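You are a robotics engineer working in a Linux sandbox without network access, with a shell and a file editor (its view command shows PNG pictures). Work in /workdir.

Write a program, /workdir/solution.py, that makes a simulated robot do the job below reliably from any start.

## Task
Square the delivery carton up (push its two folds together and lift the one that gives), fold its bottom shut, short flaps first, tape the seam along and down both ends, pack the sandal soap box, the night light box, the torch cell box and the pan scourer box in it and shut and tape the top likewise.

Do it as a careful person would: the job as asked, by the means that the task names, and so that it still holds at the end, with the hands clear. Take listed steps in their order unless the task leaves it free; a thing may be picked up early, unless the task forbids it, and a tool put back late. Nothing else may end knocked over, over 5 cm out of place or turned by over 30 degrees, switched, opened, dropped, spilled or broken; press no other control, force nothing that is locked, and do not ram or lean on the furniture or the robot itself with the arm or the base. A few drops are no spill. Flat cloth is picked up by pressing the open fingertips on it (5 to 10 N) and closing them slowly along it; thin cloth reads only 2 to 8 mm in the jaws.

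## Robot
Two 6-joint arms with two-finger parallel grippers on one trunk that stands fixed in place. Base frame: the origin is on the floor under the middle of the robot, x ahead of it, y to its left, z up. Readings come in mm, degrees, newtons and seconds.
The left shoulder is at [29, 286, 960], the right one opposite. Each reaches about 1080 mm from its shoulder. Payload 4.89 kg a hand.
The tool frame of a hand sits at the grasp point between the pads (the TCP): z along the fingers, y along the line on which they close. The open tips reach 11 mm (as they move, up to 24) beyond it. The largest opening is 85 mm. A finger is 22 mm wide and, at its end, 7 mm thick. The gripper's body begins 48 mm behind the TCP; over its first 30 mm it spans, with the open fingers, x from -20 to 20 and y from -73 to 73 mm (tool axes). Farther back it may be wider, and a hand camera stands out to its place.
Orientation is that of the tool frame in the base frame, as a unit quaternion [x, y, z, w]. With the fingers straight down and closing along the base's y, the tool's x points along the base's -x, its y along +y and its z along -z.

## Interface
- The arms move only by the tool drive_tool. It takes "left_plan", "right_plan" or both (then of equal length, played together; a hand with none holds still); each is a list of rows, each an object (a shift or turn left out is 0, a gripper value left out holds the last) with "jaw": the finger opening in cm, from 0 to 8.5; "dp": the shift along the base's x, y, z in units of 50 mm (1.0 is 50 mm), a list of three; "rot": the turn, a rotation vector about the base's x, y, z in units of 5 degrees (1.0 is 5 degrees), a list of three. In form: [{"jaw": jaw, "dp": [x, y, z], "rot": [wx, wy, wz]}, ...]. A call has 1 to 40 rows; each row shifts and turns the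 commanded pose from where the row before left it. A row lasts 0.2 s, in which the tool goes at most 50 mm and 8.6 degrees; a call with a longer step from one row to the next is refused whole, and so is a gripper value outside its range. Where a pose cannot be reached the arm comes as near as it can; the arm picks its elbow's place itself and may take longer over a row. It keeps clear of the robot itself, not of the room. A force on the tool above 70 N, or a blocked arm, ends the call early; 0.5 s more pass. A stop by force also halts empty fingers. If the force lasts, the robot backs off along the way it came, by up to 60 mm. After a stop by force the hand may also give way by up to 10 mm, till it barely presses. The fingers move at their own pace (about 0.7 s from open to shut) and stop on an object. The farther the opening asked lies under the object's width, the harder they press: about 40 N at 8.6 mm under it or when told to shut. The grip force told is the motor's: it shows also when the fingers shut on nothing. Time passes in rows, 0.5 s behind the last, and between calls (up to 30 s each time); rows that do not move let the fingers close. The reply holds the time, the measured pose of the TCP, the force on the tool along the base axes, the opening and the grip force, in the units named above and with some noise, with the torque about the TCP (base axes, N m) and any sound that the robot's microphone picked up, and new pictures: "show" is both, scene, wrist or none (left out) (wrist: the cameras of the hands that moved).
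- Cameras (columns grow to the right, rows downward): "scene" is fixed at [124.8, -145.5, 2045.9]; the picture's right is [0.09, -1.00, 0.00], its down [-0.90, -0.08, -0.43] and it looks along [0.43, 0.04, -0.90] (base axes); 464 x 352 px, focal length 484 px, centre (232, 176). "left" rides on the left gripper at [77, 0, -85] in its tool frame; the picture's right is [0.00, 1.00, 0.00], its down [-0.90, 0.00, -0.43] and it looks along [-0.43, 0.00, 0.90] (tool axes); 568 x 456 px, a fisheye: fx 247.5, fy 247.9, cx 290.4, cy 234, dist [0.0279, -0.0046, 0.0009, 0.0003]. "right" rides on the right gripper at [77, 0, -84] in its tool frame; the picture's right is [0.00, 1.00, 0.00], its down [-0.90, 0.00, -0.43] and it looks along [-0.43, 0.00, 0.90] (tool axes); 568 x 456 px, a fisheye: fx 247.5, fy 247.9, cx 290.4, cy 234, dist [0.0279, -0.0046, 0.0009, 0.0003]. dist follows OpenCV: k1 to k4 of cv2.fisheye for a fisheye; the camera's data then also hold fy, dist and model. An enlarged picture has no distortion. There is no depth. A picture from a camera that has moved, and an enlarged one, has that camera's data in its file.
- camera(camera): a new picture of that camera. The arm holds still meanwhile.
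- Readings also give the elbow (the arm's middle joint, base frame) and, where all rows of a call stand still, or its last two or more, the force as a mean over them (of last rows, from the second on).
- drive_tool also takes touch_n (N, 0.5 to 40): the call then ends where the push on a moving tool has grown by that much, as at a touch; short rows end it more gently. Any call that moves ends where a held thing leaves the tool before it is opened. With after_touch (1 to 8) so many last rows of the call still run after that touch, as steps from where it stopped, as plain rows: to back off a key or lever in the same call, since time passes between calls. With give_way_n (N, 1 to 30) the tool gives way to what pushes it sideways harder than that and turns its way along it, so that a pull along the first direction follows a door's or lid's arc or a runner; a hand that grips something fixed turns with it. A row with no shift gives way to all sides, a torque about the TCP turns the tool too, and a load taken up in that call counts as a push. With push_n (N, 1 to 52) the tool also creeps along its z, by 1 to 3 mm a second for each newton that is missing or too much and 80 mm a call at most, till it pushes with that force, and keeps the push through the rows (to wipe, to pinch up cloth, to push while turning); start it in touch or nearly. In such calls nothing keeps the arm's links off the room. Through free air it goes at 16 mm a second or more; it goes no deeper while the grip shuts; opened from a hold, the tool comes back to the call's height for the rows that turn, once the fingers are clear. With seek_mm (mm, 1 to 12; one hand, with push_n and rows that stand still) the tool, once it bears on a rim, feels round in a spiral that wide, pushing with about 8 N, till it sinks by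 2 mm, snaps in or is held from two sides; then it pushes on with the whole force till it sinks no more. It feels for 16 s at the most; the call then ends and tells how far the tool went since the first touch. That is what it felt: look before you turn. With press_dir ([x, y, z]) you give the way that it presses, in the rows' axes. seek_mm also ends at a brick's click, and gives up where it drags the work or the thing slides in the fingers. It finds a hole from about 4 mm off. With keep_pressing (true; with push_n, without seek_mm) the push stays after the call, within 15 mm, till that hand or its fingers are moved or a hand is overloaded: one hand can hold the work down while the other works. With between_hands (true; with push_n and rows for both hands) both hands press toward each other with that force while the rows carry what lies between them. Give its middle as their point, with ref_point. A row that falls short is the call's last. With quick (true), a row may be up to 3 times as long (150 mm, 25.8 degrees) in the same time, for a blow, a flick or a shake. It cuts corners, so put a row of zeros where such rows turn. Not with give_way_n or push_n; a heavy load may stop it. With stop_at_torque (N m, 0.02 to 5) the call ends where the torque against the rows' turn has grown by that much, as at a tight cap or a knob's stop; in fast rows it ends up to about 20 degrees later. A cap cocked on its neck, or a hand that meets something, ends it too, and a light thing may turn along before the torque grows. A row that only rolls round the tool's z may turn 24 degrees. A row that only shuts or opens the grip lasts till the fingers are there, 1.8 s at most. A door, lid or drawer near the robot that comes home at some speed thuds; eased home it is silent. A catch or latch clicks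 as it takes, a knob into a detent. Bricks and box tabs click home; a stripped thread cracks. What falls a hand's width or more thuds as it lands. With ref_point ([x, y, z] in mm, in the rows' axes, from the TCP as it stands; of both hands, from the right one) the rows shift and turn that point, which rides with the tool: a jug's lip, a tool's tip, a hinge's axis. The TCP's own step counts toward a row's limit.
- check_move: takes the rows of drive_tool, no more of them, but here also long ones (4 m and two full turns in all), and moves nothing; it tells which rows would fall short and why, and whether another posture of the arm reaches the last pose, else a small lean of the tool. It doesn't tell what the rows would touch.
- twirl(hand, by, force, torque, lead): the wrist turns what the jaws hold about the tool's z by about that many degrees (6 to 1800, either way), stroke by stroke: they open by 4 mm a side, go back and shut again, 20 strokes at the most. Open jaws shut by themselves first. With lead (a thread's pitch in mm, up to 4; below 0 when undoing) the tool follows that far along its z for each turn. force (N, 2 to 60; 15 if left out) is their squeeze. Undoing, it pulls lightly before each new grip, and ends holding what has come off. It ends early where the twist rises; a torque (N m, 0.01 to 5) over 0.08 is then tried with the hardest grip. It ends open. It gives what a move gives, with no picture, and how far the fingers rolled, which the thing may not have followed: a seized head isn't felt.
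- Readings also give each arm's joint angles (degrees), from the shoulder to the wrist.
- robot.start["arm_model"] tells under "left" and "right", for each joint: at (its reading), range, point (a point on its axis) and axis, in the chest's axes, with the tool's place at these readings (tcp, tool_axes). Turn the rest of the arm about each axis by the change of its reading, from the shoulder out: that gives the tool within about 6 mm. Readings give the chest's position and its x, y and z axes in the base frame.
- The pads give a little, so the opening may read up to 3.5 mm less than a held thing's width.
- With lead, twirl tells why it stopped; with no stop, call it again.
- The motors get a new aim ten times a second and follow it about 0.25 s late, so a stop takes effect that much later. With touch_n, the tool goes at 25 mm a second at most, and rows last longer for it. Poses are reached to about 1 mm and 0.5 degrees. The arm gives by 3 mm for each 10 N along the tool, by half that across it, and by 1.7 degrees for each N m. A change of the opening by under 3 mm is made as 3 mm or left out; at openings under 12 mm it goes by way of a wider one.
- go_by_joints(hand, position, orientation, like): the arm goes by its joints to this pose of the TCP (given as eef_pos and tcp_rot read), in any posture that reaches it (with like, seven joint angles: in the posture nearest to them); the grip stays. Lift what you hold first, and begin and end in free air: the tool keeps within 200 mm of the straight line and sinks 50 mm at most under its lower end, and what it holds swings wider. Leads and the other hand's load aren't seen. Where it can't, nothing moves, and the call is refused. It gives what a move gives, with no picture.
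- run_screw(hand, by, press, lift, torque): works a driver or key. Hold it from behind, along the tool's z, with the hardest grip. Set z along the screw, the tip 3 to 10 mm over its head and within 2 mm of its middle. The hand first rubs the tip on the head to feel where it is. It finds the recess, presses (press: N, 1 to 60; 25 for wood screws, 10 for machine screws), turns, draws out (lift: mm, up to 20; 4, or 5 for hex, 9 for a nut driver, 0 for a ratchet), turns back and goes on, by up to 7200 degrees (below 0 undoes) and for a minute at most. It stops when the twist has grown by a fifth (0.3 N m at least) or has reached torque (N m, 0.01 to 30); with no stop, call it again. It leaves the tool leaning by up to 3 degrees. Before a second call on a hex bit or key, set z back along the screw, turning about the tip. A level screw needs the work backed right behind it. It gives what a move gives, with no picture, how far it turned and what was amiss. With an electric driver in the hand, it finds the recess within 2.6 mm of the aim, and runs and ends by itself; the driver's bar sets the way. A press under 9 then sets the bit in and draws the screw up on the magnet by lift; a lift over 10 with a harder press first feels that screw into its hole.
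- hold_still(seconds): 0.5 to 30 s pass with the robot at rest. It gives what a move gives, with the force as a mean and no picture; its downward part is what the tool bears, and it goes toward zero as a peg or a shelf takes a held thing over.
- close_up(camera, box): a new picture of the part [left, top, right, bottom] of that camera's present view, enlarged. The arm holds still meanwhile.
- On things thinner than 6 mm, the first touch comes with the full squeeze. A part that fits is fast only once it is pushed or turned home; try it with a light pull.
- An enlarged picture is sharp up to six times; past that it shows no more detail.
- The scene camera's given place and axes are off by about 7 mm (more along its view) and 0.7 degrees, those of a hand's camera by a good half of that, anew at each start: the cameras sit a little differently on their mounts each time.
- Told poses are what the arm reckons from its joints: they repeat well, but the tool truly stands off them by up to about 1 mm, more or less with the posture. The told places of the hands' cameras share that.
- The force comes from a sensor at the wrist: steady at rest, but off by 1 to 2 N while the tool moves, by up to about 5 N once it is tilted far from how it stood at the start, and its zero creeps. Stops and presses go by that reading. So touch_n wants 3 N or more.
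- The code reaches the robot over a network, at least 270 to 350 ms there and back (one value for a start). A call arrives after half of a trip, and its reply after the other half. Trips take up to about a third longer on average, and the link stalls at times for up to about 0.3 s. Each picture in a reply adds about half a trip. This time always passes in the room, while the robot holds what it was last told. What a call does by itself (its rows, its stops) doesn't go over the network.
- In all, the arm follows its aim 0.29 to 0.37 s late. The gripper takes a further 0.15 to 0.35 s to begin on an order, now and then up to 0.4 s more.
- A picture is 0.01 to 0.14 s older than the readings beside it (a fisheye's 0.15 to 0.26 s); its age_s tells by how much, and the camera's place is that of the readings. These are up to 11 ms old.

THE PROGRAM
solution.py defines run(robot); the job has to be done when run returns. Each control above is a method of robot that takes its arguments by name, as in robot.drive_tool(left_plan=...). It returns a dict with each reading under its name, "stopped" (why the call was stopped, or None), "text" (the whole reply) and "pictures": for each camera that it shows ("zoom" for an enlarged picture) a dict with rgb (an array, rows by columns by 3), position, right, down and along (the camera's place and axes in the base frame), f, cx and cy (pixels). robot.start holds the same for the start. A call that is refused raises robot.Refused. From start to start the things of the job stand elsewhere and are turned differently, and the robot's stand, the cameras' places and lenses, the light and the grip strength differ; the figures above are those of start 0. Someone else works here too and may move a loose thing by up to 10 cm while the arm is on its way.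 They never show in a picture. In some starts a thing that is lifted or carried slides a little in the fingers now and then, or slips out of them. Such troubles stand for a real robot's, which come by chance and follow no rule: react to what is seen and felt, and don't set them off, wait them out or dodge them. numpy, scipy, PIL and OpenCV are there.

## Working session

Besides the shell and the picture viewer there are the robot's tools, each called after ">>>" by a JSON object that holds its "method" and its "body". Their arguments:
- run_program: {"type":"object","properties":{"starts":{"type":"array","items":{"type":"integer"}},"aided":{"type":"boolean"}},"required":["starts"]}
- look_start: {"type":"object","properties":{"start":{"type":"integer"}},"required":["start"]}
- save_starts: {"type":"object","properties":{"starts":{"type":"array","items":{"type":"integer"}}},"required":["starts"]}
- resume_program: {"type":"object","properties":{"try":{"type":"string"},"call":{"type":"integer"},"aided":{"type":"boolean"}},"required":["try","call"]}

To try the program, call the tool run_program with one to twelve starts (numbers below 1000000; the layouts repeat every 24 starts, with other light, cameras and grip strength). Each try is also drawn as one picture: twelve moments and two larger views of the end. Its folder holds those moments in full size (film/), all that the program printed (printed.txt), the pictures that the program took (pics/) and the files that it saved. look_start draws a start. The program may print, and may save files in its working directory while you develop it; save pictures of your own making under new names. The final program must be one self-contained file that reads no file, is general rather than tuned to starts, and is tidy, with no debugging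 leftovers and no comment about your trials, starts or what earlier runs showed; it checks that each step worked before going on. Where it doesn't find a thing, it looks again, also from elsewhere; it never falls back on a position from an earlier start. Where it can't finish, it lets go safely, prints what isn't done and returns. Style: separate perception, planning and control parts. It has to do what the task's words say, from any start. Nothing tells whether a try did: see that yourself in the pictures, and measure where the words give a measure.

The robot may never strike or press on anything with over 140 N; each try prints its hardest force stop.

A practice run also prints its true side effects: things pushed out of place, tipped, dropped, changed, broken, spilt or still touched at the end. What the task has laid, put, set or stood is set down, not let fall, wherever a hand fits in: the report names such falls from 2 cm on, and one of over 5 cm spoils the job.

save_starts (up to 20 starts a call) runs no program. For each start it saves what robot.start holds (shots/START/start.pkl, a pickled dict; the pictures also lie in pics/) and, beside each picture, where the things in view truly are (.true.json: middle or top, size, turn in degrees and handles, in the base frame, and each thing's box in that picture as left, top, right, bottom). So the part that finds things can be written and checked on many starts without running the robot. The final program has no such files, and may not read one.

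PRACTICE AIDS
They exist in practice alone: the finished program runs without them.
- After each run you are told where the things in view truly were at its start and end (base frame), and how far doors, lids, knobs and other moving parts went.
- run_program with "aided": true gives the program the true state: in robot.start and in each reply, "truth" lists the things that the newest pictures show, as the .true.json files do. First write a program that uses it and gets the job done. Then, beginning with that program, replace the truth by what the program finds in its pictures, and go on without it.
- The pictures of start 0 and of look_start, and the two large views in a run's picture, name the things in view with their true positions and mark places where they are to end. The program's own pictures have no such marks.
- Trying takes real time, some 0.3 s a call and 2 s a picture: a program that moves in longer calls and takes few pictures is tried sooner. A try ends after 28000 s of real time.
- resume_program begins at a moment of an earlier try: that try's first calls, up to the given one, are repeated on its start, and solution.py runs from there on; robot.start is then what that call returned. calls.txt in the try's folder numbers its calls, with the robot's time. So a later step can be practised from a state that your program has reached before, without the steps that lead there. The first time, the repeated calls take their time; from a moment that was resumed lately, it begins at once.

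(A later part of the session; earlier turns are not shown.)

```bash
cd /workdir && cat src/55_planner.py src/60_control.py
```

```text
# ======================================================================================
# Planning: clearances, the choice of manoeuvres and places, and routes through free air
# ======================================================================================
AMPLE, ROUTE_GAP = 25.0, 15.0
REST = {"left": pose_of([430, 330, 1180], -X, -Z), "right": pose_of([430, -560, 1180], -X, -Z)}


class Obstacles:
    """Convex solids as their faces' planes."""

    def __init__(self, solids):
        faces = [np.unique(ConvexHull(solid).equations.round(3), axis=0) for solid in solids]
        most = max(map(len, faces), default=1)
        padded = [np.vstack([f, np.repeat(f[:1], most - len(f), 0)]) for f in faces]
        self.planes = np.array(padded + [[[0, 0, 0, 999]] * most], np.float32)

    def gap(self, centres, radii=0.0):
        """The least gap of balls [..., n, 3] to the solids; a little short by their edges."""
        beyond = centres.astype(np.float32) @ self.planes[..., :3].reshape(-1, 3).T + self.planes[..., 3].ravel()
        return (beyond.reshape(*centres.shape[:-1], *self.planes.shape[:2]).max(-1).min(-1) - radii).min(-1)


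class Space:
    """The room as it is believed to be. `handled` may be touched by the hands; `absent` is not there."""

    def __init__(self, scene, handled=None, reserved=(), absent=()):
        def solids(things):
            return [apply(scene.pose(thing), solid) for thing in things for solid in thing.solids()]

        present = [thing for thing in scene.things() if thing not in absent]
        self.scene, self.other_arm = scene, None
        self.handled = Obstacles(solids([thing for thing in present if thing is handled]))
        self.others = Obstacles(solids([thing for thing in present if thing is not handled]) + list(reserved))

    def margin(self, body, touching=False):
        """The least of an arm's room and its gaps to the things and the table."""
        radii = body.radii + np.pad(LINK_BULGES, (0, len(body.radii) - len(LINK_BULGES)))
        low = body.centres[..., 2] - radii - self.scene.height
        gaps = self.others.gap(body.centres, radii)
        if touching:
            low, gaps = low[..., :FINGERS.start], gaps + 5
        return np.minimum.reduce([body.room, gaps, low.min(-1),
                                  self.handled.gap(body.centres[..., ARM, :], radii[ARM])])

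    def margins(self, manoeuvre, frames):
        """How much room a manoeuvre leaves when it is done in each of the frames [n, 4, 4]."""
        keys = {hand: [] for hand in manoeuvre.jaws}
        for phase, share in itertools.product(manoeuvre.phases.values(), (0, 0.35, 0.7, 1)):
            if share == 1 or max(map(len, phase.values())) > 3:
                for hand, poses in keys.items():
                    poses.append(phase[hand][round(share * (len(phase[hand]) - 1))] if hand in phase else poses[-1])
        bodies = [arm_body(hand, frames[:, None] @ np.array(poses), manoeuvre.jaws[hand], manoeuvre.loads.get(hand))
                  for hand, poses in keys.items()]
        margins = [self.margin(body, touching=True).min(-1) for body in bodies]
        margins += [180 - abs(np.diff(body.joints, axis=-2)).max((-1, -2), initial=0) for body in bodies]
        if len(bodies) == 2 or self.other_arm:
            margins.append(ball_gap(bodies[0], self.other_arm or bodies[1]).min(-1) + manoeuvre.slack)
        if manoeuvre.swept is not None:
            margins.append(self.others.gap(apply(frames, manoeuvre.swept)) + 10)
        return np.minimum.reduce(margins)

    def best(self, options, frame, now=None):
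        """The roomiest option, carried into the base frame, and its margin. Of equals, the one nearest to `now`."""
        def effort(option):
            hover = option.phases["hover"]
            return sum(abs(inverse_kinematics(hand, frame @ hover[hand][0])[0] - inverse_kinematics(hand, now[hand])[0]).max()
                       for hand in hover) if now else 0

        margins = [self.margins(option, frame[None])[0] for option in options]
        merits = [min(margin, AMPLE) - option.cost - 0.03 * effort(option) - 0.15 * k
                  for k, (margin, option) in enumerate(zip(margins, options))]
        option = options[np.argmax(merits)]
        phases = {name: {hand: frame @ poses for hand, poses in phase.items()} for name, phase in option.phases.items()}
        return option._replace(phases=phases), margins[np.argmax(merits)]

    def paired(self, steps, frame):
        """Two-handed options, made of the roomiest of each hand's."""
        tops = [sorted(options, key=lambda option: -min(self.margins(option, frame[None])[0], AMPLE))[:2] for options in steps]
        return [joined(*pair) for pair in itertools.product(*tops)]

    def room_for(self, steps, frame):
        return min(self.best(options, frame)[1] for options in steps)

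    def ranked_places(self, places, solids, steps, gap):
        """Of `places`, listed by preference, those where a shape stands free and all steps can be done, best first.

        A step is a list of options. Yields places with their margins.
        """
        outline_points = np.vstack([np.vstack(solids)] + [(solid + np.roll(solid, k, 0)) / 2 for solid in solids for k in (1, 2, 4)])
        frames = planar(places, self.scene.height)
        footing = AMPLE + np.minimum(self.scene.room_on_table(apply(frames, np.vstack(solids))).min(-1) - 5, 0) / 2.5
        places, frames, footing = (values[footing > 0] for values in (places, frames, footing))
        later = []
        for first in range(0, len(places), 150):
            chunk = slice(first, first + 150)
            margins = np.minimum(self.others.gap(apply(frames[chunk], outline_points)) - gap + AMPLE / 2, footing[chunk])
            for options in steps:
                reached = np.full(len(margins), -999.0)
                for option in options:
                    wanting = (margins > 0) & (reached < margins)
                    if wanting.any():
                        reached[wanting] = np.maximum(reached[wanting], self.margins(option, frames[chunk][wanting]))
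                margins = np.minimum(margins, reached)
            yield from ((place, margin) for place, margin in zip(places[chunk], margins) if margin >= AMPLE)
            later += [(place, margin) for place, margin in zip(places[chunk], margins) if 0 < margin < AMPLE]
        yield from sorted(later, key=lambda entry: -entry[1])

    def route(self, starts, goals, jaws, loads):
        """Both hands' poses along a way, by the joints, from `starts` to `goals` that keeps clear of everything."""
        random = np.random.default_rng(0)
        for scatter in (0, 60, 120, 200):
            ways = [self._ways(hand, starts[hand], goals[hand], jaws[hand], loads.get(hand), random, scatter) for hand in HANDS]
            for left, right in sorted(itertools.product(*ways), key=lambda pair: pair[0][0] + pair[1][0])[:400]:
                if shortfall(ball_gap(left[2], right[2]), np.concatenate([left[2].centres, right[2].centres], -2)) <= 0:
                    return dict(left=left[1], right=right[1])
        raise Failed("there is no clear way for the arms")

    def _ways(self, hand, start, goal, jaw, load, random, scatter):
        """An arm's clear ways over two stations, as (length, poses, body); a repeated station makes it wait."""
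        def joints(pose, offset=(0, 0, 0)):
            return inverse_kinematics(hand, shift(offset) @ pose)[0]

        a, b = joints(start), joints(goal)
        firsts = [(2 * a + b) / 3, a, b, joints(start, 70 * Z), joints(start, 170 * Z)]
        seconds = [(a + 2 * b) / 3, a, b, joints(goal, 70 * Z), joints(goal, 170 * Z)]
        if scatter:
            for stations, pose in ((firsts, start), (seconds, goal)):
                stations += [joints(REST[hand])] + [joints(pose, scatter * (random.normal(size=3) + 0.7 * Z)) for _ in range(3)]
        t = np.linspace(0, 1, 17)[1:, None]
        paths = np.array([np.vstack([a, a + (c - a) * t, c + (d - c) * t, d + (b - d) * t]) for c in firsts for d in seconds])
        poses = forward_kinematics(hand, paths)[0]
        body = arm_body(hand, poses, jaw, load)
        clear = shortfall(self.margin(body), body.centres) <= 0
        lengths = np.linalg.norm(np.diff(body.centres, axis=1), axis=-1).max(-1).sum(-1)
        return [(lengths[k] + k, poses[k], body._replace(centres=body.centres[k])) for k in np.flatnonzero(clear)]


def shortfall(gaps, centres):
    """By how much the gaps along a way [..., n] are too small. Near its ends they may be as small as there."""
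    wanted = ROUTE_GAP
    for end in (0, -1):
        away = np.linalg.norm(centres - centres[..., end, None, :, :], axis=-1).max(-1)
        wanted = np.minimum(wanted, gaps[..., end, None] - 4 + 0.08 * away)
    return (wanted - gaps).max(-1)


def overhead_way(starts, goals):
    """The direct way by the joints, for hands that are high above everything."""
    t = np.linspace(0, 1, 49)[:, None]
    return {hand: forward_kinematics(hand, (1 - t) * inverse_kinematics(hand, starts[hand])[0]
                                     + t * inverse_kinematics(hand, goals[hand])[0])[0] for hand in HANDS}


def places_near(place, reach, step, yaws, pivot=0.0):
    """Places about `place`, the nearest first. `pivot` is the shape's middle along its x."""
    steps = np.arange(-reach, reach + 1, step)
    offsets = grid(steps, steps, np.asarray(yaws) - place[2])
    offsets = offsets[np.argsort(np.linalg.norm(offsets * [1, 1, 2], axis=1), kind="stable")]
    return place + offsets + pivot * (heading(place[2]) - heading(place[2] + offsets[:, 2]))


# ======================================================================================
# Control: the arms' moves
# ======================================================================================
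class Slipped(Failed):
    """A held thing has left the fingers."""


def rows_between(a, b, step):
    """How many rows of at most `step` mm, and a turn to match, lead from one pose to another."""
    move, rotvec = difference(a, b)
    return max(np.linalg.norm(move) / step, np.linalg.norm(rotvec) / np.clip(step / 4, 3, 8.2))


class Arms:
    """Drives both tools along lists of poses and keeps the latest readings."""

    def __init__(self, robot):
        self.robot, self.reply = robot, robot.start
        self.aim = {hand: self.measured(hand) for hand in HANDS}
        self.jaw = {hand: 85.0 for hand in HANDS}
        self.carrying = set()
        self.sounds = ""

    def measured(self, hand):
        pose = shift(self.reply[f"{hand}_eef_pos"])
        pose[:3, :3] = Rotation.from_quat(self.reply[f"{hand}_tcp_rot"]).as_matrix()
        return pose

    def force(self, hand):
        return np.array(self.reply[f"{hand}_ft_force"], float)

    def width(self, hand):
        return self.reply[f"{hand}_width"]

    def picture(self, camera):
        return self.robot.camera(camera=camera)["pictures"][camera]

    def wait(self, seconds):
        self.reply = self.robot.hold_still(seconds=seconds)

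    def set_jaws(self, **jaws):
        self.jaw.update(jaws)
        self.move({hand: self.aim[hand][None] for hand in jaws}, settle=2)

    def nudge(self, step=10, touch=None, **shifts):
        return self.move({hand: moved(self.aim[hand][None], by) for hand, by in shifts.items()}, step, touch, settle=2)

    def move(self, paths, step=25, touch=None, settle=0):
        """Take the hands through their poses, in step with each other. Returns whether a touch ended it."""
        rows, goal_of_row = {hand: [] for hand in paths}, []
        for k in range(max(map(len, paths.values()))):
            goals = {hand: path[min(k, len(path) - 1)] for hand, path in paths.items()}
            count = max(1, math.ceil(max(rows_between(self.aim[hand], goals[hand], step) for hand in paths)))
            for hand, goal in goals.items():
                move, rotvec = difference(self.aim[hand], goal)
                rows[hand] += [self._row(hand, move / count, rotvec / count)] * count
            self.aim.update(goals)
            goal_of_row += [k] * count
        for hand in paths:
            rows[hand] += [self._row(hand, 0 * Z, 0 * Z)] * settle
        goal_of_row += goal_of_row[-1:] * settle
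        for first in range(0, len(goal_of_row), 40):
            stop = self._drive({hand: plan[first:first + 40] for hand, plan in rows.items()}, touch)
            if stop and "held thing left" in stop:
                row, hand = re.search(r"row (\d+) \((\w+) hand", stop).groups()
                if hand in self.carrying:
                    raise Slipped(f"what the {hand} hand held has slipped out")
                k = goal_of_row[min(first + int(row), len(goal_of_row)) - 1]
                return self.move({hand: path[min(k, len(path) - 1):] for hand, path in paths.items()}, step, touch, settle)
            if stop and touch and "changed by" in stop:
                return True
            if stop:
                raise Failed(stop)
        for hand in paths:
            if rows_between(self.aim[hand], self.measured(hand), 30) > 1:
                self.forget_aims()
                raise Failed(f"the {hand} hand did not get where it was sent")
        return False

    def glide(self, paths, step):
        """Follow a dense way through free air in as few rows as its speed allows."""
        kept, last = [], 0
        for k in range(1, len(paths["left"])):
            if k - 1 > last and max(rows_between(path[last], path[k], step) for path in paths.values()) > 1:
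                last = k - 1
                kept.append(last)
        self.move({hand: path[kept + [-1]] for hand, path in paths.items()}, step, settle=2)

    def forget_aims(self, hands=HANDS):
        """Go on from where the tools are, as the robot does after a stop."""
        self.aim.update({hand: self.measured(hand) for hand in hands})

    def press_down(self, hand, force, unloaded):
        """Lower a hand until it presses with `force`; `unloaded` is the reading in free air."""
        for _ in range(8):
            missing = force - (self.force(hand) - unloaded)[2]
            if missing < 3:
                return
            self.nudge(3, **{hand: -Z * min(missing / 3, 5)})
        raise Failed(f"the {hand} hand finds nothing firm to press on")

    def _row(self, hand, move, rotvec):
        return {"jaw": float(self.jaw[hand]) / 10, "dp": (move / 50).tolist(), "rot": (rotvec / 5).tolist()}

    def _drive(self, rows, touch):
        options = {"touch_n": touch} if touch else {}
        self.reply = self.robot.drive_tool(**{f"{hand}_plan": plan for hand, plan in rows.items()}, **options)
        self.sounds += " ".join(re.findall(r"heard:.*", self.reply["text"]))
        if self.reply["stopped"]:
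            self.forget_aims()
        return self.reply["stopped"]


class Roller:
    """Rolls the gun along legs of its track, pressed on with a steady force.

    The arm is a spring, much softer across the gun than along it, so the roller is sent that much too deep.
    What the force readings show to be amiss is kept as an offset for the legs that follow.
    """
    GIVE_ALONG, GIVE_ACROSS, SAG = 0.45, 1.5, 3.5

    def __init__(self, arms, frame, grip, unloaded):
        """`unloaded` holds the force readings in free air at the first and at the last lean."""
        self.arms, self.frame, self.grip, self.unloaded = arms, frame, grip, unloaded
        self.offset = np.zeros(3)

    def _give(self, normals, leans):
        along = leaning(leans, X)
        across = np.cross(-Y, along)
        return (self.GIVE_ALONG * along * dot(along, normals)[:, None] + self.GIVE_ACROSS * across * dot(across, normals)[:, None],
                self.SAG * across * (sind(leans) - sind(START_LEAN)))

    def _drive(self, leg, force, step):
        points, normals, leans = leg
        give, lift = self._give(normals, leans)
        poses = gun_poses((points + self.offset - force * give + lift, normals, leans), self.grip)
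        self.arms.move(dict(right=self.frame @ poses), step, settle=3)
        share = (leans[-1, 0] - START_LEAN) / (END_LEAN - START_LEAN)
        load = self.arms.force("right") - (1 - share) * self.unloaded[0] - share * self.unloaded[1]
        return load @ self.frame[:3, :3] @ normals[-1], give[-1] @ normals[-1]

    def roll(self, leg, force, step=6, correct=True):
        """Roll one leg and, at its end, set the force right. Returns the force with which it arrived."""
        arrived, give = self._drive(leg, force, step)
        felt = arrived
        for _ in range(6 * correct):
            if abs(felt - force) < 1.2:
                break
            self.offset += leg[1][-1] * np.clip(0.8 * (felt - force) * give, -5, 5)
            if np.linalg.norm(self.offset) > 22:
                raise Failed("the roller does not meet the carton where it should")
            felt, give = self._drive([part[-1:] for part in leg], force, 3)
        return arrived
```

```bash
cd /workdir && sed -n 1,260p src/70_job.py
```

```text
# ======================================================================================
# The job
# ======================================================================================
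SURVEY = [{"left": (560, 120, 1150, 180), "right": (560, -440, 1150, 180)},
          {"left": (580, 0, 1090, 90), "right": (580, -340, 1090, 270)},
          {"left": (580, 0, 1090, 250), "right": (580, -360, 1090, 110)}]
WORK_YAWS = np.arange(-100, -19, 10)
Hold = namedtuple("Hold", "thing grip balls")


class NoPlace(Failed):
    """A thing cannot be brought to any place that suits what is to be done."""


class Worker:
    """Looking, travelling and approaching: what all steps of the job have in common."""

    def __init__(self, robot):
        self.arms, self.scene = Arms(robot), Scene()
        self.cameras = {name: Camera() for name in (*HANDS, "scene")}
        self.held = {}
        self.reserved = {}  # places that are kept free for the gun

    def space(self, handled=None):
        kept = [] if handled is self.scene.gun else self.reserved.values()
        return Space(self.scene, handled, [apply(planar(place, self.scene.height), solid) for place in kept for solid in GUN_BULK])

    def look(self, cameras):
        return [View(self.arms.picture(name), self.cameras[name]) for name in cameras]

    def take(self, hand, thing, grip, balls):
        self.held[hand] = Hold(thing, grip, balls)
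        self.arms.carrying.add(hand)

    def release(self, hand, jaw):
        self.held.pop(hand, None)
        self.arms.carrying.discard(hand)
        self.arms.set_jaws(**{hand: jaw})

    def travel(self, goals, jaws=None, keep=()):
        """Bring hands through free air to their goals. A hand with none goes to rest, unless it is to `keep` still."""
        arms = self.arms
        goals = {**REST, **{hand: arms.aim[hand] for hand in keep}, **goals}
        jaws = {hand: jaw for hand, jaw in (jaws or {}).items() if hand not in self.held}
        widest = {hand: max(jaws.get(hand, 0), min(arms.width(hand), 85)) for hand in HANDS}
        loads = {hand: load_of(hold.balls, hold.grip) for hand, hold in self.held.items()}
        way = Space(self.scene, absent=[hold.thing for hold in self.held.values()]).route(arms.aim, goals, widest, loads)
        arms.jaw.update(jaws)
        arms.glide(way, 36 if self.held else 48)
        arms.forget_aims([hand for hand in HANDS if hand not in keep])

    def survey_views(self, offset=0 * Z):
        """Pictures of the whole table, from above all that stands on it."""
        arms, views = self.arms, []
        for stations in SURVEY:
            goals = {hand: pose_of(station[:3] + offset, heading(station[3]), -Z) for hand, station in stations.items()}
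            if self.scene.table is None:
                arms.glide(overhead_way(arms.aim, goals), 48)
            else:
                self.travel(goals, dict(left=85, right=85))
            views += self.look(HANDS)
        return views

    def view_from(self, target, distance, azimuths):
        """Pictures of a point, taken by each of the hands from one of its azimuths."""
        space, goals = self.space(), {}
        for hand in azimuths:
            plan, margin = space.best(lookout_options(hand, target, distance, azimuths[hand]), np.eye(4), self.arms.aim)
            if margin > 5:
                goals[hand] = plan.phases["hover"][hand][0]
                space.other_arm = arm_body(hand, goals[hand], 85)
        self.travel(goals, dict(left=85, right=85))
        return self.look(goals)

    def inspect(self, thing):
        """Find a thing anew, from farther and farther off. Returns how far it has moved."""
        scene, views = self.scene, []
        hands = HANDS if thing is scene.carton else ["right" if thing is scene.gun else "left"]
        hands = [hand for hand in hands if hand not in self.held]
        target = apply(scene.pose(thing), np.vstack(thing.solids())).mean(0)
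        for distance, azimuths in ((330, (135, 110, 160, 80)), (430, (80, 110, 50, 160))):
            views += self.view_from(target, distance, {hand: -SIDES[hand] * np.array(azimuths) for hand in hands})
            if len(views) > (thing is scene.carton):
                shifted = scene.follow(thing, views)
                if shifted is not None:
                    return shifted
        if not scene.discover(thing, self.survey_views()):
            raise Failed(f"the {thing.name} is not to be seen")
        return math.inf

    def choose(self, thing, options):
        plan, margin = self.space(thing).best(options, self.scene.pose(thing), self.arms.aim)
        if margin < -6:
            raise Failed(f"there is no room to work on the {thing.name}")
        return plan

    def approach(self, thing, options):
        """Hover over a thing and make sure that it is still there. `options` makes the manoeuvres to choose from."""
        trusted = False
        for _ in range(4):
            plan = self.choose(thing, options())
            self.travel({hand: poses[0] for hand, poses in plan.phases["hover"].items()}, plan.jaws)
            if trusted or self.scene.confirm(thing, self.look(plan.phases["hover"])):
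                again = self.choose(thing, options())
                if all(rows_between(poses[0], self.arms.aim[hand], 25) < 1 for hand, poses in again.phases["hover"].items()):
                    return again
                return plan
            trusted = self.inspect(thing) < 8
        raise Failed(f"the {thing.name} does not keep still")

    def find_place(self, thing, places, solids, wishes, gap, way_there):
        """The best place for a thing to which one of the manoeuvres `way_there(target)` can bring it.

        A wish is a list of steps that are to be done there; a later wish is a humbler one.
        """
        space, pose = self.space(thing), self.scene.pose(thing)
        for steps in wishes:
            enough = 3 if steps is wishes[-1] else 14
            for place, margin in itertools.islice(space.ranked_places(places, solids, steps, gap), 60):
                target = np.linalg.inv(pose) @ planar(place, self.scene.height)
                if margin > enough and space.best(way_there(target), pose)[1] > min(enough, 8):
                    return place
        raise NoPlace(f"there is no place to work on the {thing.name}")

    def back_off(self):
        """Raise the hands clear of whatever they were at."""
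        self.arms.forget_aims()
        for height in (20, 40, 60):
            lifts = {hand: height * Z for hand, aim in self.arms.aim.items()
                     if aim[2, 3] < 1250 and inverse_kinematics(hand, shift(height * Z) @ aim)[1] > 0}
            if lifts:
                self.arms.nudge(15, touch=30, **lifts)


class Job(Worker):
    def __init__(self, robot):
        super().__init__(robot)
        self.middle = LYING  # the height of the middle of the carton's walls
        self.bend = 0  # how many times the short flaps have been bent on this end of the carton

    @property
    def rim(self):
        return self.middle + HALF_WALL

    def steps(self):
        def shutting(end):
            return [(f"fold the {end} shut", self.shut_flaps), (f"tape the {end}", self.tape_seam)]

        return [("find the things", self.find_things), ("make the tape gun ready", self.park_gun),
                ("make room round the carton", self.make_room), ("square the carton up", self.square_up),
                ("stand the carton up", self.stand_up), *shutting("bottom"),
                ("lay the carton on its side", self.lay_down), ("set the carton on its bottom", self.set_upright),
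                ("open the top", self.splay_flaps),
                *[(f"pack the {box.name}", functools.partial(self.pack, box)) for box in self.scene.boxes],
                *shutting("top"), ("put the tape gun back", self.return_gun), ("clear the hands", lambda: self.travel({}))]

    # ---- finding ----
    def find_things(self):
        scene, views = self.scene, []
        self.arms.nudge(40, **{hand: Z * (1150 - aim[2, 3]) for hand, aim in self.arms.aim.items()})
        for offset in (0 * Z, 90 * X + 40 * Z, -90 * X + 90 * Y):
            scene.table = None
            views += self.survey_views(offset)
            views += self.look(["scene"])
            missing = scene.survey(views)
            if not missing:
                break
        else:
            raise Failed("not to be seen: " + ", ".join(thing.name for thing in missing))
        plan = self.choose(scene.carton, feeling_options())
        (hand, ready), = plan.phases["ready"].items()
        self.travel({hand: plan.phases["hover"][hand][0]}, plan.jaws)
        self.arms.move({hand: ready}, 20, settle=2)
        if not self.arms.nudge(2, touch=4, **{hand: -45 * Z}):
            raise Failed("the table is not where it seemed to be")
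        self.arms.wait(0.5)
        scene.correct_height(self.arms.measured(hand)[2, 3] - tip_length(60), views)
        self.arms.move(plan.phases["hover"])

    # ---- squaring ----
    def make_room(self):
        """Slide the flat carton to where it can be squared, if it does not lie there already."""
        carton = self.scene.carton
        steps = [squaring_options(FLAT)]
        for _ in range(3):
            if self.space(carton).room_for(steps, self.scene.pose(carton)) > 4:
                return
            places = places_near(carton.place, 180, 20, np.arange(-130, -29, 10), FLAT_MIDDLE)
            target = planar(self.find_place(carton, places, carton.solids(), [steps], 10, dragging_options), self.scene.height)
            plan = self.approach(carton, lambda: dragging_options(np.linalg.inv(self.scene.pose(carton)) @ target))
            self.arms.move({hand: poses[:1] for hand, poses in plan.phases["press"].items()})
            self.arms.move(plan.phases["press"], 3)
            self.arms.move(plan.phases["drag"], 7)
            self.arms.move(plan.phases["leave"])
            carton.place = place_of(target)
            self.inspect(carton)
        raise Failed("the flat carton does not slide")

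    def square_up(self):
        arms, carton = self.arms, self.scene.carton
        angle = carton.form[0] if len(carton.form) else FLAT
        plan = self.approach(carton, lambda: squaring_options(angle))
        try:
            if arms.move(plan.phases["ready"], 12, touch=15):
                raise Failed("a hand met something beside the carton")
            if "close" in plan.phases:
                arms.move(plan.phases["close"], 2, touch=6)
                arms.move(plan.phases["lift"], 3)
            arms.move(plan.phases["sweep"], 12)
            arms.wait(20)
            arms.move(plan.phases["back"], 12)
            arms.move(plan.phases["leave"])
            shove = np.linalg.inv(self.scene.pose(carton)) @ plan.phases["back"]["left"][0] @ [-11, 0, tip_length(60), 1]
            carton.place = carton.place + (shove[0] + 114) * heading(carton.place[2])
            angle = 90
        finally:
            carton.become([("card", tube_shape)], [angle], [20])
        self.inspect(carton)
        if carton.form[0] < 85:
            raise Failed("the carton has sprung back")

    # ---- turning the carton ----
    def bring(self, steps, later=()):
        """Move the carton, if need be, to where these steps can be done, and if possible the later ones too."""
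        carton = self.scene.carton
        if self.space(carton).room_for(steps, self.scene.pose(carton)) < 2:
            self.carry(0, self.middle, carton.solids(), [[*later, *steps], steps][not later:])
            self.inspect(carton)

    def turn_carton(self, turns, middle, solids, wishes):
        """Give the carton a quarter turn that leaves its walls' middle at the height `middle`."""
        try:
            self.carry(turns, middle, solids, wishes)
        except NoPlace:
            self.bring(carrying_steps(self.middle, np.eye(4), middle, turns))
            self.carry(turns, middle, solids, wishes)

    def carry(self, turns, middle, solids, wishes):
        """Clamp the carton between the hands, turn it and set it down at the best place for what follows."""
        arms, scene, carton = self.arms, self.scene, self.scene.carton

        def options(target):
            return self.space(carton).paired(carrying_steps(self.middle, target, middle, turns), scene.pose(carton))

        places = places_near(carton.place, 250, 25, WORK_YAWS)
        place = self.find_place(carton, places, solids, [steps + clamping_steps(middle) for steps in wishes], 25, options)
        plan = self.approach(carton, lambda: options(np.linalg.inv(scene.pose(carton)) @ planar(place, scene.height)))

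        def squeeze(along):
            return (arms.force("right") - arms.force("left") - unloaded) @ along / 2

        arms.move({hand: poses[:1] for hand, poses in plan.phases["near"].items()}, settle=2)
        unloaded = arms.force("right") - arms.force("left")
        arms.move(plan.phases["near"], 6)
        arms.move(plan.phases["squeeze"], 2, settle=2)
        if squeeze(heading(carton.place[2])) < 8:
            arms.move({hand: poses[::-1] for hand, poses in plan.phases["near"].items()}, 8)
            raise Failed("the hands have no hold on the carton")
        arms.move(plan.phases["carry"], 14)
        arms.move(plan.phases["lower"], 8)
```

```bash
cd /workdir && sed -n 261,503p src/70_job.py
```

```text
        arms.move(plan.phases["release"], 5)
        arms.move(plan.phases["leave"])
        carton.place, carton.views, self.middle = place, [], middle

    def stand_up(self):
        folding, taping = folding_steps(RIM_ON_FLAPS), taping_steps(RIM_ON_FLAPS)
        self.turn_carton(1, ON_FLAPS, standing_shape(RIM_ON_FLAPS, 0, 0, 0, 0), [taping + folding, folding, []])
        self.expect_flaps(0, 0)

    def lay_down(self):
        self.turn_carton(-1, LYING, lying_shape(1), [carrying_steps(LYING, np.eye(4), ON_BOTTOM, -1), []])
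        self.scene.carton.become([("card", lying_shape(1))])
        self.inspect(self.scene.carton)

    def set_upright(self):
        packing = packing_steps() + folding_steps(RIM_ON_BOTTOM)
        self.turn_carton(-1, ON_BOTTOM, standing_shape(RIM_ON_BOTTOM, 0, 0, -25, -25), [taping_steps(RIM_ON_BOTTOM) + packing, packing, []])
        self.bend = 0
        self.expect_flaps(0, 0)

    # ---- the flaps ----
    def assume_flaps(self, short, long):
        self.scene.carton.become([("card", functools.partial(standing_shape, self.rim))], [short, short, long, long], [4, 4, 8, 8])

    def expect_flaps(self, short, long):
        """Look at the standing carton, whose flaps should be near these angles. Returns the long flaps' angles."""
        self.assume_flaps(short, long)
        self.inspect(self.scene.carton)
        return self.scene.carton.form[2:]

    def splay_flaps(self):
        self.bring(packing_steps())
        plan = self.approach(self.scene.carton, lambda: splaying_options(self.rim))
        if self.arms.move(plan.phases["ready"], 15, touch=12) or self.arms.move(plan.phases["bend"], 6, touch=20):
            raise Failed("the long flaps do not give")
        self.arms.wait(4)
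        self.arms.move(plan.phases["leave"], 20)
        if self.expect_flaps(0, -24).max() > -12:
            raise Failed("the long flaps have sprung back")

    def shut_flaps(self):
        arms, carton = self.arms, self.scene.carton
        self.bring(folding_steps(self.rim), taping_steps(self.rim))
        long = carton.form[2:].mean()
        plan = self.approach(carton, lambda: short_folding_options(self.rim, 153 + 3 * self.bend))
        self.bend += 1
        if arms.move(plan.phases["ready"], 15, touch=12) or arms.move(plan.phases["fold"], 8, touch=25):
            raise Failed("the short flaps do not give")
        arms.move(plan.phases["bend"], 5, touch=16)
        arms.wait(12 * self.bend)
        arms.move(plan.phases["leave"], 20)
        self.expect_flaps(90, long)

        plan = self.approach(carton, lambda: long_folding_options(self.rim))
        if arms.move(plan.phases["ready"], 15, touch=12) or arms.move(plan.phases["begin"], 8, touch=18):
            arms.move({hand: poses[::-1] for hand, poses in plan.phases["ready"].items()}, 15)
            raise Failed("the short flaps are in the long ones' way")
        arms.move(plan.phases["fold"], 6, touch=25)
        arms.wait(8)
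        arms.move(plan.phases["leave"], 20)
        if self.expect_flaps(90, 53).min() < 35:
            raise Failed("the long flaps have sprung back")

    # ---- the tape gun ----
    def pick_gun(self, tilt):
        arms, gun, grip = self.arms, self.scene.gun, gun_grip(tilt)
        plan = self.approach(gun, lambda: gun_handling_options(grip))
        if arms.move(plan.phases["reach"], 12, touch=12):
            raise Failed("the fingers met something by the tape gun")
        arms.set_jaws(right=0)
        if not 15 < arms.width("right") < 26:
            arms.set_jaws(right=50)
            raise Failed("the fingers missed the tape gun's handle")
        self.take("right", gun, grip, GUN_BALLS)
        self.reserved["rest"] = gun.place
        arms.move(plan.phases["lift"], 15, settle=2)
        self.check_gun()

    def check_gun(self):
        """See how the gun sits in the fingers now."""
        hold = self.held["right"]
        grip = gun_in_hand(self.look(["right"]), self.arms.measured("right"), hold.grip)
        if self.arms.width("right") < 12:
            raise Slipped("the tape gun has slipped out")
        if grip is None:
            raise Failed("the tape gun sits askew in the fingers")
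        self.held["right"] = hold._replace(grip=grip)
        return grip

    def put_gun(self, place):
        arms, gun = self.arms, self.scene.gun
        frame = planar(place, self.scene.height)
        self.travel(dict(right=shift(110 * Z) @ frame @ self.held["right"].grip))
        grip = gun_in_hand(self.look(["right"]), arms.measured("right"), self.held["right"].grip)
        down = frame @ (self.held["right"].grip if grip is None else grip)
        arms.move(dict(right=moved(down[None], 110 * Z, 25 * Z)), 20, settle=2)
        arms.move(dict(right=moved(down[None], -4 * Z)), 2.5, touch=4)
        gun.place, gun.views = np.array(place), []
        self.release("right", 50)
        arms.nudge(20, right=90 * Z - 25 * heading(place[2]))
        self.reserved.pop("rest", None)

    def park_gun(self):
        """If the arm cannot take the gun for taping where it lies, move it a little, by a steeper grip."""
        gun = self.scene.gun
        taping, steep = gun_handling_options(gun_grip(TAPING_TILT)), gun_handling_options(gun_grip(STEEP_TILT))
        if "right" not in self.held and self.space(gun).best(taping, self.scene.pose(gun))[1] > 8:
            return
        places = places_near(gun.place, 240, 20, gun.place[2] + np.arange(-45, 46, 15))
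        place = self.find_place(gun, places, GUN_BULK, [[taping, steep]], 35, lambda _: steep)
        if "right" not in self.held:
            self.pick_gun(STEEP_TILT)
        self.reserved.setdefault("home", self.reserved["rest"])
        self.put_gun(place)

    def return_gun(self):
        if "home" in self.reserved:
            if "right" not in self.held:
                self.pick_gun(STEEP_TILT)
            self.put_gun(self.reserved["home"])
            del self.reserved["home"]

    # ---- taping ----
    def tape_seam(self):
        self.park_gun()
        self.bring(taping_steps(self.rim))
        self.pick_gun(TAPING_TILT)
        self.lay_tape()
        self.put_gun(self.reserved["rest"])
        carton = self.scene.carton
        top, yaw = self.scene.pose(carton)[:3, 3] + (self.rim - 30) * Z, carton.place[2]
        views = self.view_from(top, 340, dict(left=yaw + np.array([180, 200, 160, 220]), right=yaw + np.array([0, -20, 20, -40])))
        if self.scene.follow(carton, views) is None:
            self.inspect(carton)
        bare = untaped(views, self.scene.pose(carton), self.rim)
        if bare:
            raise Failed("the tape is missing on " + " and ".join(bare))

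    def lay_tape(self):
        arms, carton, track = self.arms, self.scene.carton, roller_track(self.rim)
        grip = self.held["right"].grip
        self.travel(dict(right=(shift(110 * Z) @ self.scene.pose(carton) @ gun_poses(track["half over"], grip))[0]))
        arms.wait(0.6)
        unloaded_at_end = arms.force("right")
        self.approach(carton, lambda: tape_start_options(self.rim, grip))
        grip = self.check_gun()
        plan = self.choose(carton, tape_start_options(self.rim, grip))
        frame, unloaded = self.scene.pose(carton), arms.force("left")
        arms.move(plan.phases["hold"], 10, settle=2)
        arms.press_down("left", 22, unloaded)
        arms.move(plan.phases["ready"], 15, settle=4)
        roller = Roller(arms, frame, grip, (arms.force("right"), unloaded_at_end))
        arms.sounds = ""
        for leg, force in (("press", 7), ("up", 7), ("onto", 8), ("near third", 9), ("to middle", 9)):
            roller.roll(track[leg], force)
        arms.move(plan.phases["let go"], 15)
        self.assume_flaps(90, 90)
        self.travel({}, keep=["right"])
        for leg in ("far third", "to edge"):
            roller.roll(track[leg], 9)

        plan = self.choose(carton, tape_end_options(self.rim, grip))
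        self.travel(dict(left=plan.phases["hover"]["left"][0]), plan.jaws, keep=["right"])
        unloaded = arms.force("left")
        arms.move(plan.phases["hold"], 10, settle=2)
        arms.press_down("left", 25, unloaded)
        for leg, force in (("half over", 9), ("over", 8.5), ("down", 8.5)):
            roller.roll(track[leg], force, 4)
        roller.roll(track["cut"], 8, correct=False)
        arms.move(plan.phases["away"], 15)
        arms.move(plan.phases["let go"], 15)

    # ---- packing ----
    def pack(self, box):
        arms, carton, goods = self.arms, self.scene.carton, box.parts[0][0]
        width = goods.size[1]
        self.bring(packing_steps()[1:])
        if box.place is not None:
            self.inspect(box)
            plan = self.approach(box, lambda: picking_options(goods))
            if arms.move(plan.phases["reach"], 10, touch=8):
                raise Failed(f"the fingers met something by the {box.name}")
            arms.set_jaws(left=width - 5)
            if arms.reply["left_finger_force"] < 5:
                arms.set_jaws(left=width + 18)
                raise Failed(f"the fingers missed the {box.name}")
            self.take("left", box, box_grip(goods, 1), box_balls(goods))
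            arms.move(plan.phases["lift"], 15)

            plan = self.approach(carton, lambda: placing_options(goods))
            if arms.reply["left_finger_force"] < 5:
                raise Slipped(f"the {box.name} has slipped out")
            if arms.move(plan.phases["enter"], 12, touch=6):
                raise Failed(f"the {box.name} does not go in")
            arms.move(plan.phases["lower"], 3, touch=4)
            box.place = None
            self.release("left", width + 6)
            arms.move(plan.phases["leave"], 20)
        if goods is TORCH_CELLS:
            plan = self.approach(carton, lambda: pushing_options(goods))
            if arms.move(plan.phases["enter"], 12, touch=6):
                raise Failed(f"the {box.name} is not where it was put")
            arms.move(plan.phases["push"], 4, touch=8)
            arms.move(plan.phases["leave"], 20)
        self.inspect(carton)

    # ---- when a step goes wrong ----
    def recover(self, trouble):
        """Get the hands clear and empty, so that a step can begin anew."""
        if isinstance(trouble, Slipped):
            for hand in list(self.held):
                self.release(hand, 85)
        self.back_off()
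        if "right" in self.held:
            self.put_gun(self.reserved["rest"])
        if "left" in self.held:
            box, grip, _ = self.held["left"]
            down = self.scene.pose(box) @ shift(TRAY_FLOOR * Z) @ grip
            self.travel(dict(left=shift(120 * Z) @ down))
            self.arms.move(dict(left=down[None]), 5, touch=5)
            self.release("left", self.arms.width("left") + 18)
            self.arms.nudge(20, left=100 * Z)


def run(robot):
    job = Job(robot)
    steps = job.steps()
    for done, (name, step) in enumerate(steps):
        for tries_left in (2, 1, 0):
            try:
                step()
                break
            except (Failed, robot.Refused) as trouble:
                print(f"Could not {name}: {trouble}")
                with contextlib.suppress(Failed, robot.Refused):
                    job.recover(trouble)
        else:
            with contextlib.suppress(Failed, robot.Refused):
                job.return_gun()
                job.travel({})
            print("Not done:", "; ".join(name for name, _ in steps[done:]))
            return
    print("The carton is packed and taped.")
```

```bash
cd /workdir && cat src/40_vision.py
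```

```text
# ======================================================================================
# Perception: cameras, colours, and the fit of a shape's outline to pictures
# ======================================================================================
def ramp(value, low, high):
    return np.clip((value - low) / (high - low), 0, 1).astype(np.float32)


def lookup(image, pixels):
    """The image's values at pixels [..., 2], 0 outside of it."""
    flat = np.clip(pixels.reshape(-1, 2), -9, 9999).astype(np.float32)
    padded = np.vstack([flat, np.zeros((-len(flat) % 1024, 2), np.float32)]).reshape(-1, 1024, 2)
    return cv2.remap(image, padded, None, cv2.INTER_LINEAR).ravel()[:len(flat)].reshape(pixels.shape[:-1])


class Camera:
    """What is learnt about one camera: its mount's error and the table's hue in its pictures."""

    def __init__(self):
        self.mount = np.zeros(6)
        self.table_hue = np.zeros(2)


class View:
    """One picture with its geometry and its maps of how much each pixel looks like a material."""

    def __init__(self, picture, camera):
        self.data, self.camera = picture, camera
        self.told = pose_of(picture["position"], np.array(picture["right"]), picture["along"])
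        rgb = cv2.GaussianBlur(np.asarray(picture["rgb"], np.float32), (0, 0), 0.6)
        self.hue = -np.diff(np.log(rgb + 6), axis=-1)
        self.light = rgb.mean(-1) / np.percentile(rgb.mean(-1), 92)
        self.clipped = rgb.max(-1) > 250
        self.maps = {}

    def pose(self, mount=None):
        mount = self.camera.mount if mount is None else mount
        return self.told @ shift(mount[:3]) @ turn(mount[3:])

    def project(self, points, mount=None):
        pose, data = self.pose(mount), self.data
        pose = pose.astype(points.dtype)
        x, y, z = np.moveaxis((points - pose[:3, 3]) @ pose[:3, :3], -1, 0)
        if data.get("model") == "fisheye":
            off_axis = np.hypot(x, y) + 1e-9
            angle = np.arctan2(off_axis, z)
            (k1, k2, k3, k4), square = map(float, data["dist"]), angle ** 2
            scale = angle * (1 + square * (k1 + square * (k2 + square * (k3 + square * k4)))) / off_axis
        else:
            scale = 1 / np.maximum(z, 1e-3)
        return np.stack([data["cx"] + data["f"] * x * scale, data["cy"] + data.get("fy", data["f"]) * y * scale], -1)

    def likeness(self, material):
        if material not in self.maps:
            self.maps[material] = self._classify(material)
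        return self.maps[material]

    def _classify(self, material):
        red, yellow = np.moveaxis(self.hue - self.camera.table_hue, -1, 0)
        warm, light = red + yellow, self.light
        if isinstance(material, Goods):
            distance = np.hypot(red - material.hue[0], yellow - material.hue[1])
            own = ramp(distance, 0.42, 0.25)
            if material is TORCH_CELLS:
                own = ramp(distance, 0.25, 0.12) * ramp(light, 0.55, 0.4)
            own = own * ramp(light, 0.04, 0.08)
            close_by = ramp(cv2.GaussianBlur(own, (0, 0), 4), 0.03, 0.1)
            stripe = ramp(light, 0.45, 0.6) * (1 - self.likeness("tray")) * (1 - self.likeness("table"))
            return np.maximum(own, close_by * stripe * (1 - self.likeness("card") * (material is not TORCH_CELLS)))
        rules = {
            "seen": lambda: np.maximum(ramp(light, 0.25, 0.36), ramp(np.hypot(red + 0.03, yellow + 0.11), 0.14, 0.24)),
            "above fingers": lambda: np.maximum(self.likeness("seen"), ramp(light, 0.03, 0.06) * self._upper_half()),
            "card": lambda: ramp(warm, 0.05, 0.25) * ramp(abs(red - 0.4 * warm), 0.25, 0.15),
            "red": lambda: ramp(red - 0.3 * yellow, 0.25, 0.65) * ramp(yellow, -0.35, -0.25),
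            "roll": lambda: np.maximum(ramp(warm, 0.3, 0.6) * ramp(yellow, -0.35, -0.25), self.likeness("red")),
            "tray": lambda: ramp(warm, -0.3, -0.55) * ramp(yellow, -0.05, -0.2),
            "table": lambda: (np.maximum(ramp(abs(warm - 0.01), 0.11, 0.06), self.clipped * ramp(warm, -0.13, -0.09))
                              * ramp(abs(red), 0.12, 0.08) * ramp(light, 0.3, 0.45)),
            "paper": lambda: np.maximum(ramp(warm, -0.04, -0.1), self.clipped) * ramp(light, 0.45, 0.6),
            "print": lambda: ramp(warm, -0.06, 0.06),
        }
        return rules[material]().astype(np.float32)

    def known(self, material):
        """Where a pixel tells something: the robot's dark parts hide all but dark goods."""
        if material == "table":
            return self.likeness("seen") * np.where(self.clipped, np.float32(0.2), np.float32(1))
        return self.likeness("above fingers" if material is TORCH_CELLS else "seen")

    def _upper_half(self):
        rows = np.arange(len(self.light))[:, None]
        return (rows < self.data["cy"] + 15) | (self.data.get("model") != "fisheye")


def learn_table_hue(views):
    """The table is the largest bright, faintly warm surface in a camera's first pictures."""
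    for camera in {view.camera for view in views}:
        hues = np.vstack([v.hue[(v.light > 0.6) & ~v.clipped] for v in views if v.camera is camera])
        warm = hues.sum(1)
        centres = np.arange(0.06, 0.3, 0.01)
        best = centres[np.argmax([(abs(warm - c) < 0.025).sum() for c in centres])]
        camera.table_hue = np.median(hues[abs(warm - best) < 0.03], axis=0)


def outline(view, solids, spacing):
    """Samples on the solids' common outline: weights of the corners, and directions along and out."""
    corners = np.vstack(solids)
    eye = view.pose()[:3, 3]
    gaze = pose_of(eye, X + 0.3 * Y, corners.mean(0) - eye)

    def flatten(points):
        local = (points - eye) @ gaze[:3, :3]
        return 300 * local[..., :2] / np.maximum(local[..., 2:], 5)

    weights, tangents, outwards, hulls, first = [], [], [], [], 0
    for solid in solids:
        hull = first + cv2.convexHull(flatten(solid).astype(np.float32), returnPoints=False).ravel()
        hulls.append(flatten(corners[hull]))
        for a, b in zip(hull, np.roll(hull, -1)):
            count = max(1, int(np.linalg.norm(corners[b] - corners[a]) / spacing))
            t = (np.arange(count) + 0.5) / count
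            block = np.zeros((count, len(corners)))
            block[:, a], block[:, b] = 1 - t, t
            out = unit(np.cross(corners[b] - corners[a], corners[a] - eye))
            weights.append(block)
            tangents += [unit(corners[b] - corners[a])] * count
            outwards += [out * np.sign(out @ (corners[a] - solid.mean(0)))] * count
        first += len(solid)
    weights, tangents, outwards = np.vstack(weights), np.array(tangents), np.array(outwards)
    beside = flatten(weights @ corners + 0.8 * outwards)
    free = np.ones(len(weights), bool)
    for hull in hulls:
        edges, offsets = np.roll(hull, -1, 0) - hull, beside[:, None] - hull
        side = edges[:, 0] * offsets[..., 1] - edges[:, 1] * offsets[..., 0]
        free &= (side > 0).any(1) & (side < 0).any(1)
    return weights[free], tangents[free], outwards[free]


def silhouette(parts, rim):
    """Marks for `search`: the material lies just inside of each part's outline and not just outside."""
    def marks(view, pose):
        found = []
        for material, solids in parts:
            solids = [apply(pose, solid) for solid in solids]
            corners = np.vstack(solids)
            weights, _, out = outline(view, solids, np.ptp(corners, axis=0).max() / 12)
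            found += [(weights @ corners - 0.8 * rim * out, material, 1), (weights @ corners + rim * out, material, -1)]
            if len(parts) == 1:
                found.append(((weights @ corners + corners.mean(0)) / 2, material, 0.5))
        return found
    return marks


def leaflet_marks(_, pose):
    """The leaflet has two rows of four brown drawings on white paper, and table before it."""
    columns = np.array([-146, -48, 51, 149])
    drawings = leaflet_face(np.r_[columns - 18, columns + 18], (0.2, 0.28, 0.62, 0.72))
    paper = np.vstack([leaflet_face(np.arange(-195, 196, 30), (0.06, 0.4)), leaflet_face((-202, 202), (0.2, 0.3, 0.6, 0.7))])
    before = grid(np.arange(-195, 196, 30), [-112], [0])
    return [(apply(pose, drawings), "print", 1), (apply(pose, paper), "paper", 1), (apply(pose, before), "paper", -0.5)]


def search(views, marks, height, centre, reach, yaws, step):
    """The place, within `reach` of `centre`, at which the marks fall best on their materials."""
    steps = np.arange(-reach, reach + 1, step)
    offsets = grid(steps, steps, [0])
    scores = np.zeros((len(yaws), len(offsets)))
    for (k, yaw), view in itertools.product(enumerate(yaws), views):
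        for points, material, weight in marks(view, planar([*centre, yaw], height)):
            pixels = view.project((points + offsets[:, None]).astype(np.float32))
            votes = (lookup(view.likeness(material), pixels) - 0.5) * lookup(view.known(material), pixels)
            scores[k] += weight * votes.mean(1) / len(views)
    k, best = np.unravel_index(scores.argmax(), scores.shape)
    return np.array([*(offsets[best, :2] + centre), yaws[k]]), scores.max()


def find_edges(view, material, points, tangents, outwards, reach):
    """For outline samples: the material's nearest edge pixel, its weighted normal, whether found, whether in sight."""
    pixels = view.project(points)
    normals = unit(view.project(points + tangents) - pixels)[:, ::-1] * [1, -1]
    per_mm = dot(view.project(points + outwards) - pixels, normals)
    normals, per_mm = normals * np.sign(per_mm)[:, None], abs(per_mm)
    limit = np.clip(reach * per_mm, 2, 20)
    steps = np.arange(-limit.max() - 3, limit.max() + 3.1, 0.5)
    line = pixels[:, None] + steps[:, None] * normals[:, None]
    along = normals[:, None, ::-1] * [1, -1]
    profile = sum(lookup(view.likeness(material), line + k * along) for k in (-1, 0, 1)) / 3
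    drop = cv2.filter2D(profile, -1, np.array([[1, 1, 1, 1, 0, -1, -1, -1, -1]]) / 4, borderType=cv2.BORDER_REPLICATE)
    known = cv2.erode(lookup(view.known(material), line), np.ones((1, 13)))
    merit = drop * (known > 0.3) * (abs(steps) <= limit[:, None]) * (1 - 0.3 * (steps / limit[:, None]) ** 2)
    best = merit.argmax(1)
    near = (abs(steps - steps[best, None]) <= 1) * np.maximum(drop, 1e-6) ** 2
    offset = (near * steps).sum(1) / near.sum(1)
    visible = known[:, np.argmin(abs(steps))] > 0.3
    return pixels + offset[:, None] * normals, normals / np.hypot(1, per_mm)[:, None], merit.max(1) > 0.3, visible


Fit = namedtuple("Fit", "values share spread")


def fit(views, parts, start, sigma, reaches=(12, 8, 5, 3, 3), calibrate=False):
    """Refine a shape's values so that its outline lies on the edges in the views.

    `parts` is a list of (material, function from the values to solids); `sigma` says how far the
    values may stray from `start`. With `calibrate` the cameras' mounts are fitted too. Returns the
    values, the share of the visible outline that was met, and the values' remaining spread.
    """
    cameras = list(dict.fromkeys(view.camera for view in views)) if calibrate else []
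    count = len(start)
    prior = np.r_[start, np.zeros(6 * len(cameras))]
    sigma = np.r_[sigma, [3, 3, 4, 0.4, 0.4, 0.4] * len(cameras)]
    values = np.concatenate([start] + [camera.mount for camera in cameras]).astype(float)
    for reach in reaches:
        marks, visible = [], 0
        for (k, (material, shape)), view in itertools.product(enumerate(parts), views):
            solids = shape(values[:count])
            weights, tangents, outwards = outline(view, solids, 7)
            edge, normal, found, seen = find_edges(view, material, weights @ np.vstack(solids), tangents, outwards, reach)
            marks.append((k, view, weights[found], edge[found], normal[found]))
            visible += (seen | found).sum()

        def residuals(trial):
            corners = [np.vstack(shape(trial[:count])) for _, shape in parts]
            mounts = dict(zip(cameras, trial[count:].reshape(-1, 6)))
            return np.concatenate([dot(view.project(weights @ corners[k], mounts.get(view.camera)) - edge, normal)
                                   for k, view, weights, edge, normal in marks])

        miss = residuals(values)
        slope = np.column_stack([(residuals(values + step) - miss) / 0.05 for step in 0.05 * np.eye(len(values))])
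        change = np.zeros(len(values))
        for _ in range(4):
            trust = 0.25 / (1 + ((miss + slope @ change) / (0.4 + 0.15 * reach)) ** 2)
            information = slope.T @ (trust[:, None] * slope) + np.diag(1 / sigma ** 2)
            change = np.linalg.solve(information, (prior - values) / sigma ** 2 - slope.T @ (trust * miss))
        values = values + change
        for camera, mount in zip(cameras, values[count:].reshape(-1, 6)):
            camera.mount = mount
    met = (abs(miss + slope @ change) < 1.5).sum()
    return Fit(values[:count], met / max(visible, 20), np.sqrt(np.diag(np.linalg.inv(information)))[:count])


def placed(shape, height):
    """A function from (x, y, yaw, further values of the shape) to its solids in the base frame."""
    def solids(values):
        pose = planar(values[:3], height)
        return [apply(pose, solid) for solid in (shape(*values[3:]) if callable(shape) else shape)]
    return solids


# The table as a map of cells, seen from above.
CELL = 8.0
MAP = np.stack(np.meshgrid(np.arange(150, 1300, CELL), np.arange(-1000, 800, CELL), 0, indexing="ij"), -1)[:, :, 0]


def plan_views(views, material, height):
    """For each view, the material's map on a level plane, and where that view tells something."""
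    pixels = [view.project(MAP + height * Z) for view in views]
    return (np.array([lookup(view.likeness(material), p) for view, p in zip(views, pixels)]),
            np.array([lookup(view.known(material), p) for view, p in zip(views, pixels)]))


def plan_view(views, material, height):
    like, known = plan_views(views, material, height)
    return (like * known).sum(0) / (known.sum(0) + 0.5)


def densest(chart, size):
    """The middle of the patch of this size that holds the most of a map."""
    blurred = cv2.GaussianBlur(chart.astype(np.float32), (0, 0), size / 3 / CELL)
    return MAP[np.unravel_index(blurred.argmax(), blurred.shape)][:2]


def table_height_by_sight(views):
    """The height at which the views agree best on where card lies."""
    def agreement(height):
        like, known = plan_views(views, "card", height)
        both = (like * known).sum(0) ** 2 - ((like * known) ** 2).sum(0)
        return both.sum() / ((like * known * (known.sum(0) - known)).sum() + 1)
    return max(np.arange(600.0, 900, 10), key=agreement) - 10


def table_outline(views, height):
    """The table top as a rectangle: its pose and its half sizes."""
    top = cv2.morphologyEx((plan_view(views, "table", height) > 0.5).astype(np.uint8), cv2.MORPH_OPEN, np.ones((5, 5)))
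    if not top.any():
        raise Failed("the table is not in sight")
    _, labels, stats, _ = cv2.connectedComponentsWithStats(cv2.dilate(top, np.ones((9, 9))))
    cells = MAP[(labels == 1 + stats[1:, cv2.CC_STAT_AREA].argmax()) & (top > 0)]
    centre, size, yaw = cv2.minAreaRect(cells[:, :2].astype(np.float32))
    return planar([*centre, yaw], height), np.array(size) / 2
```

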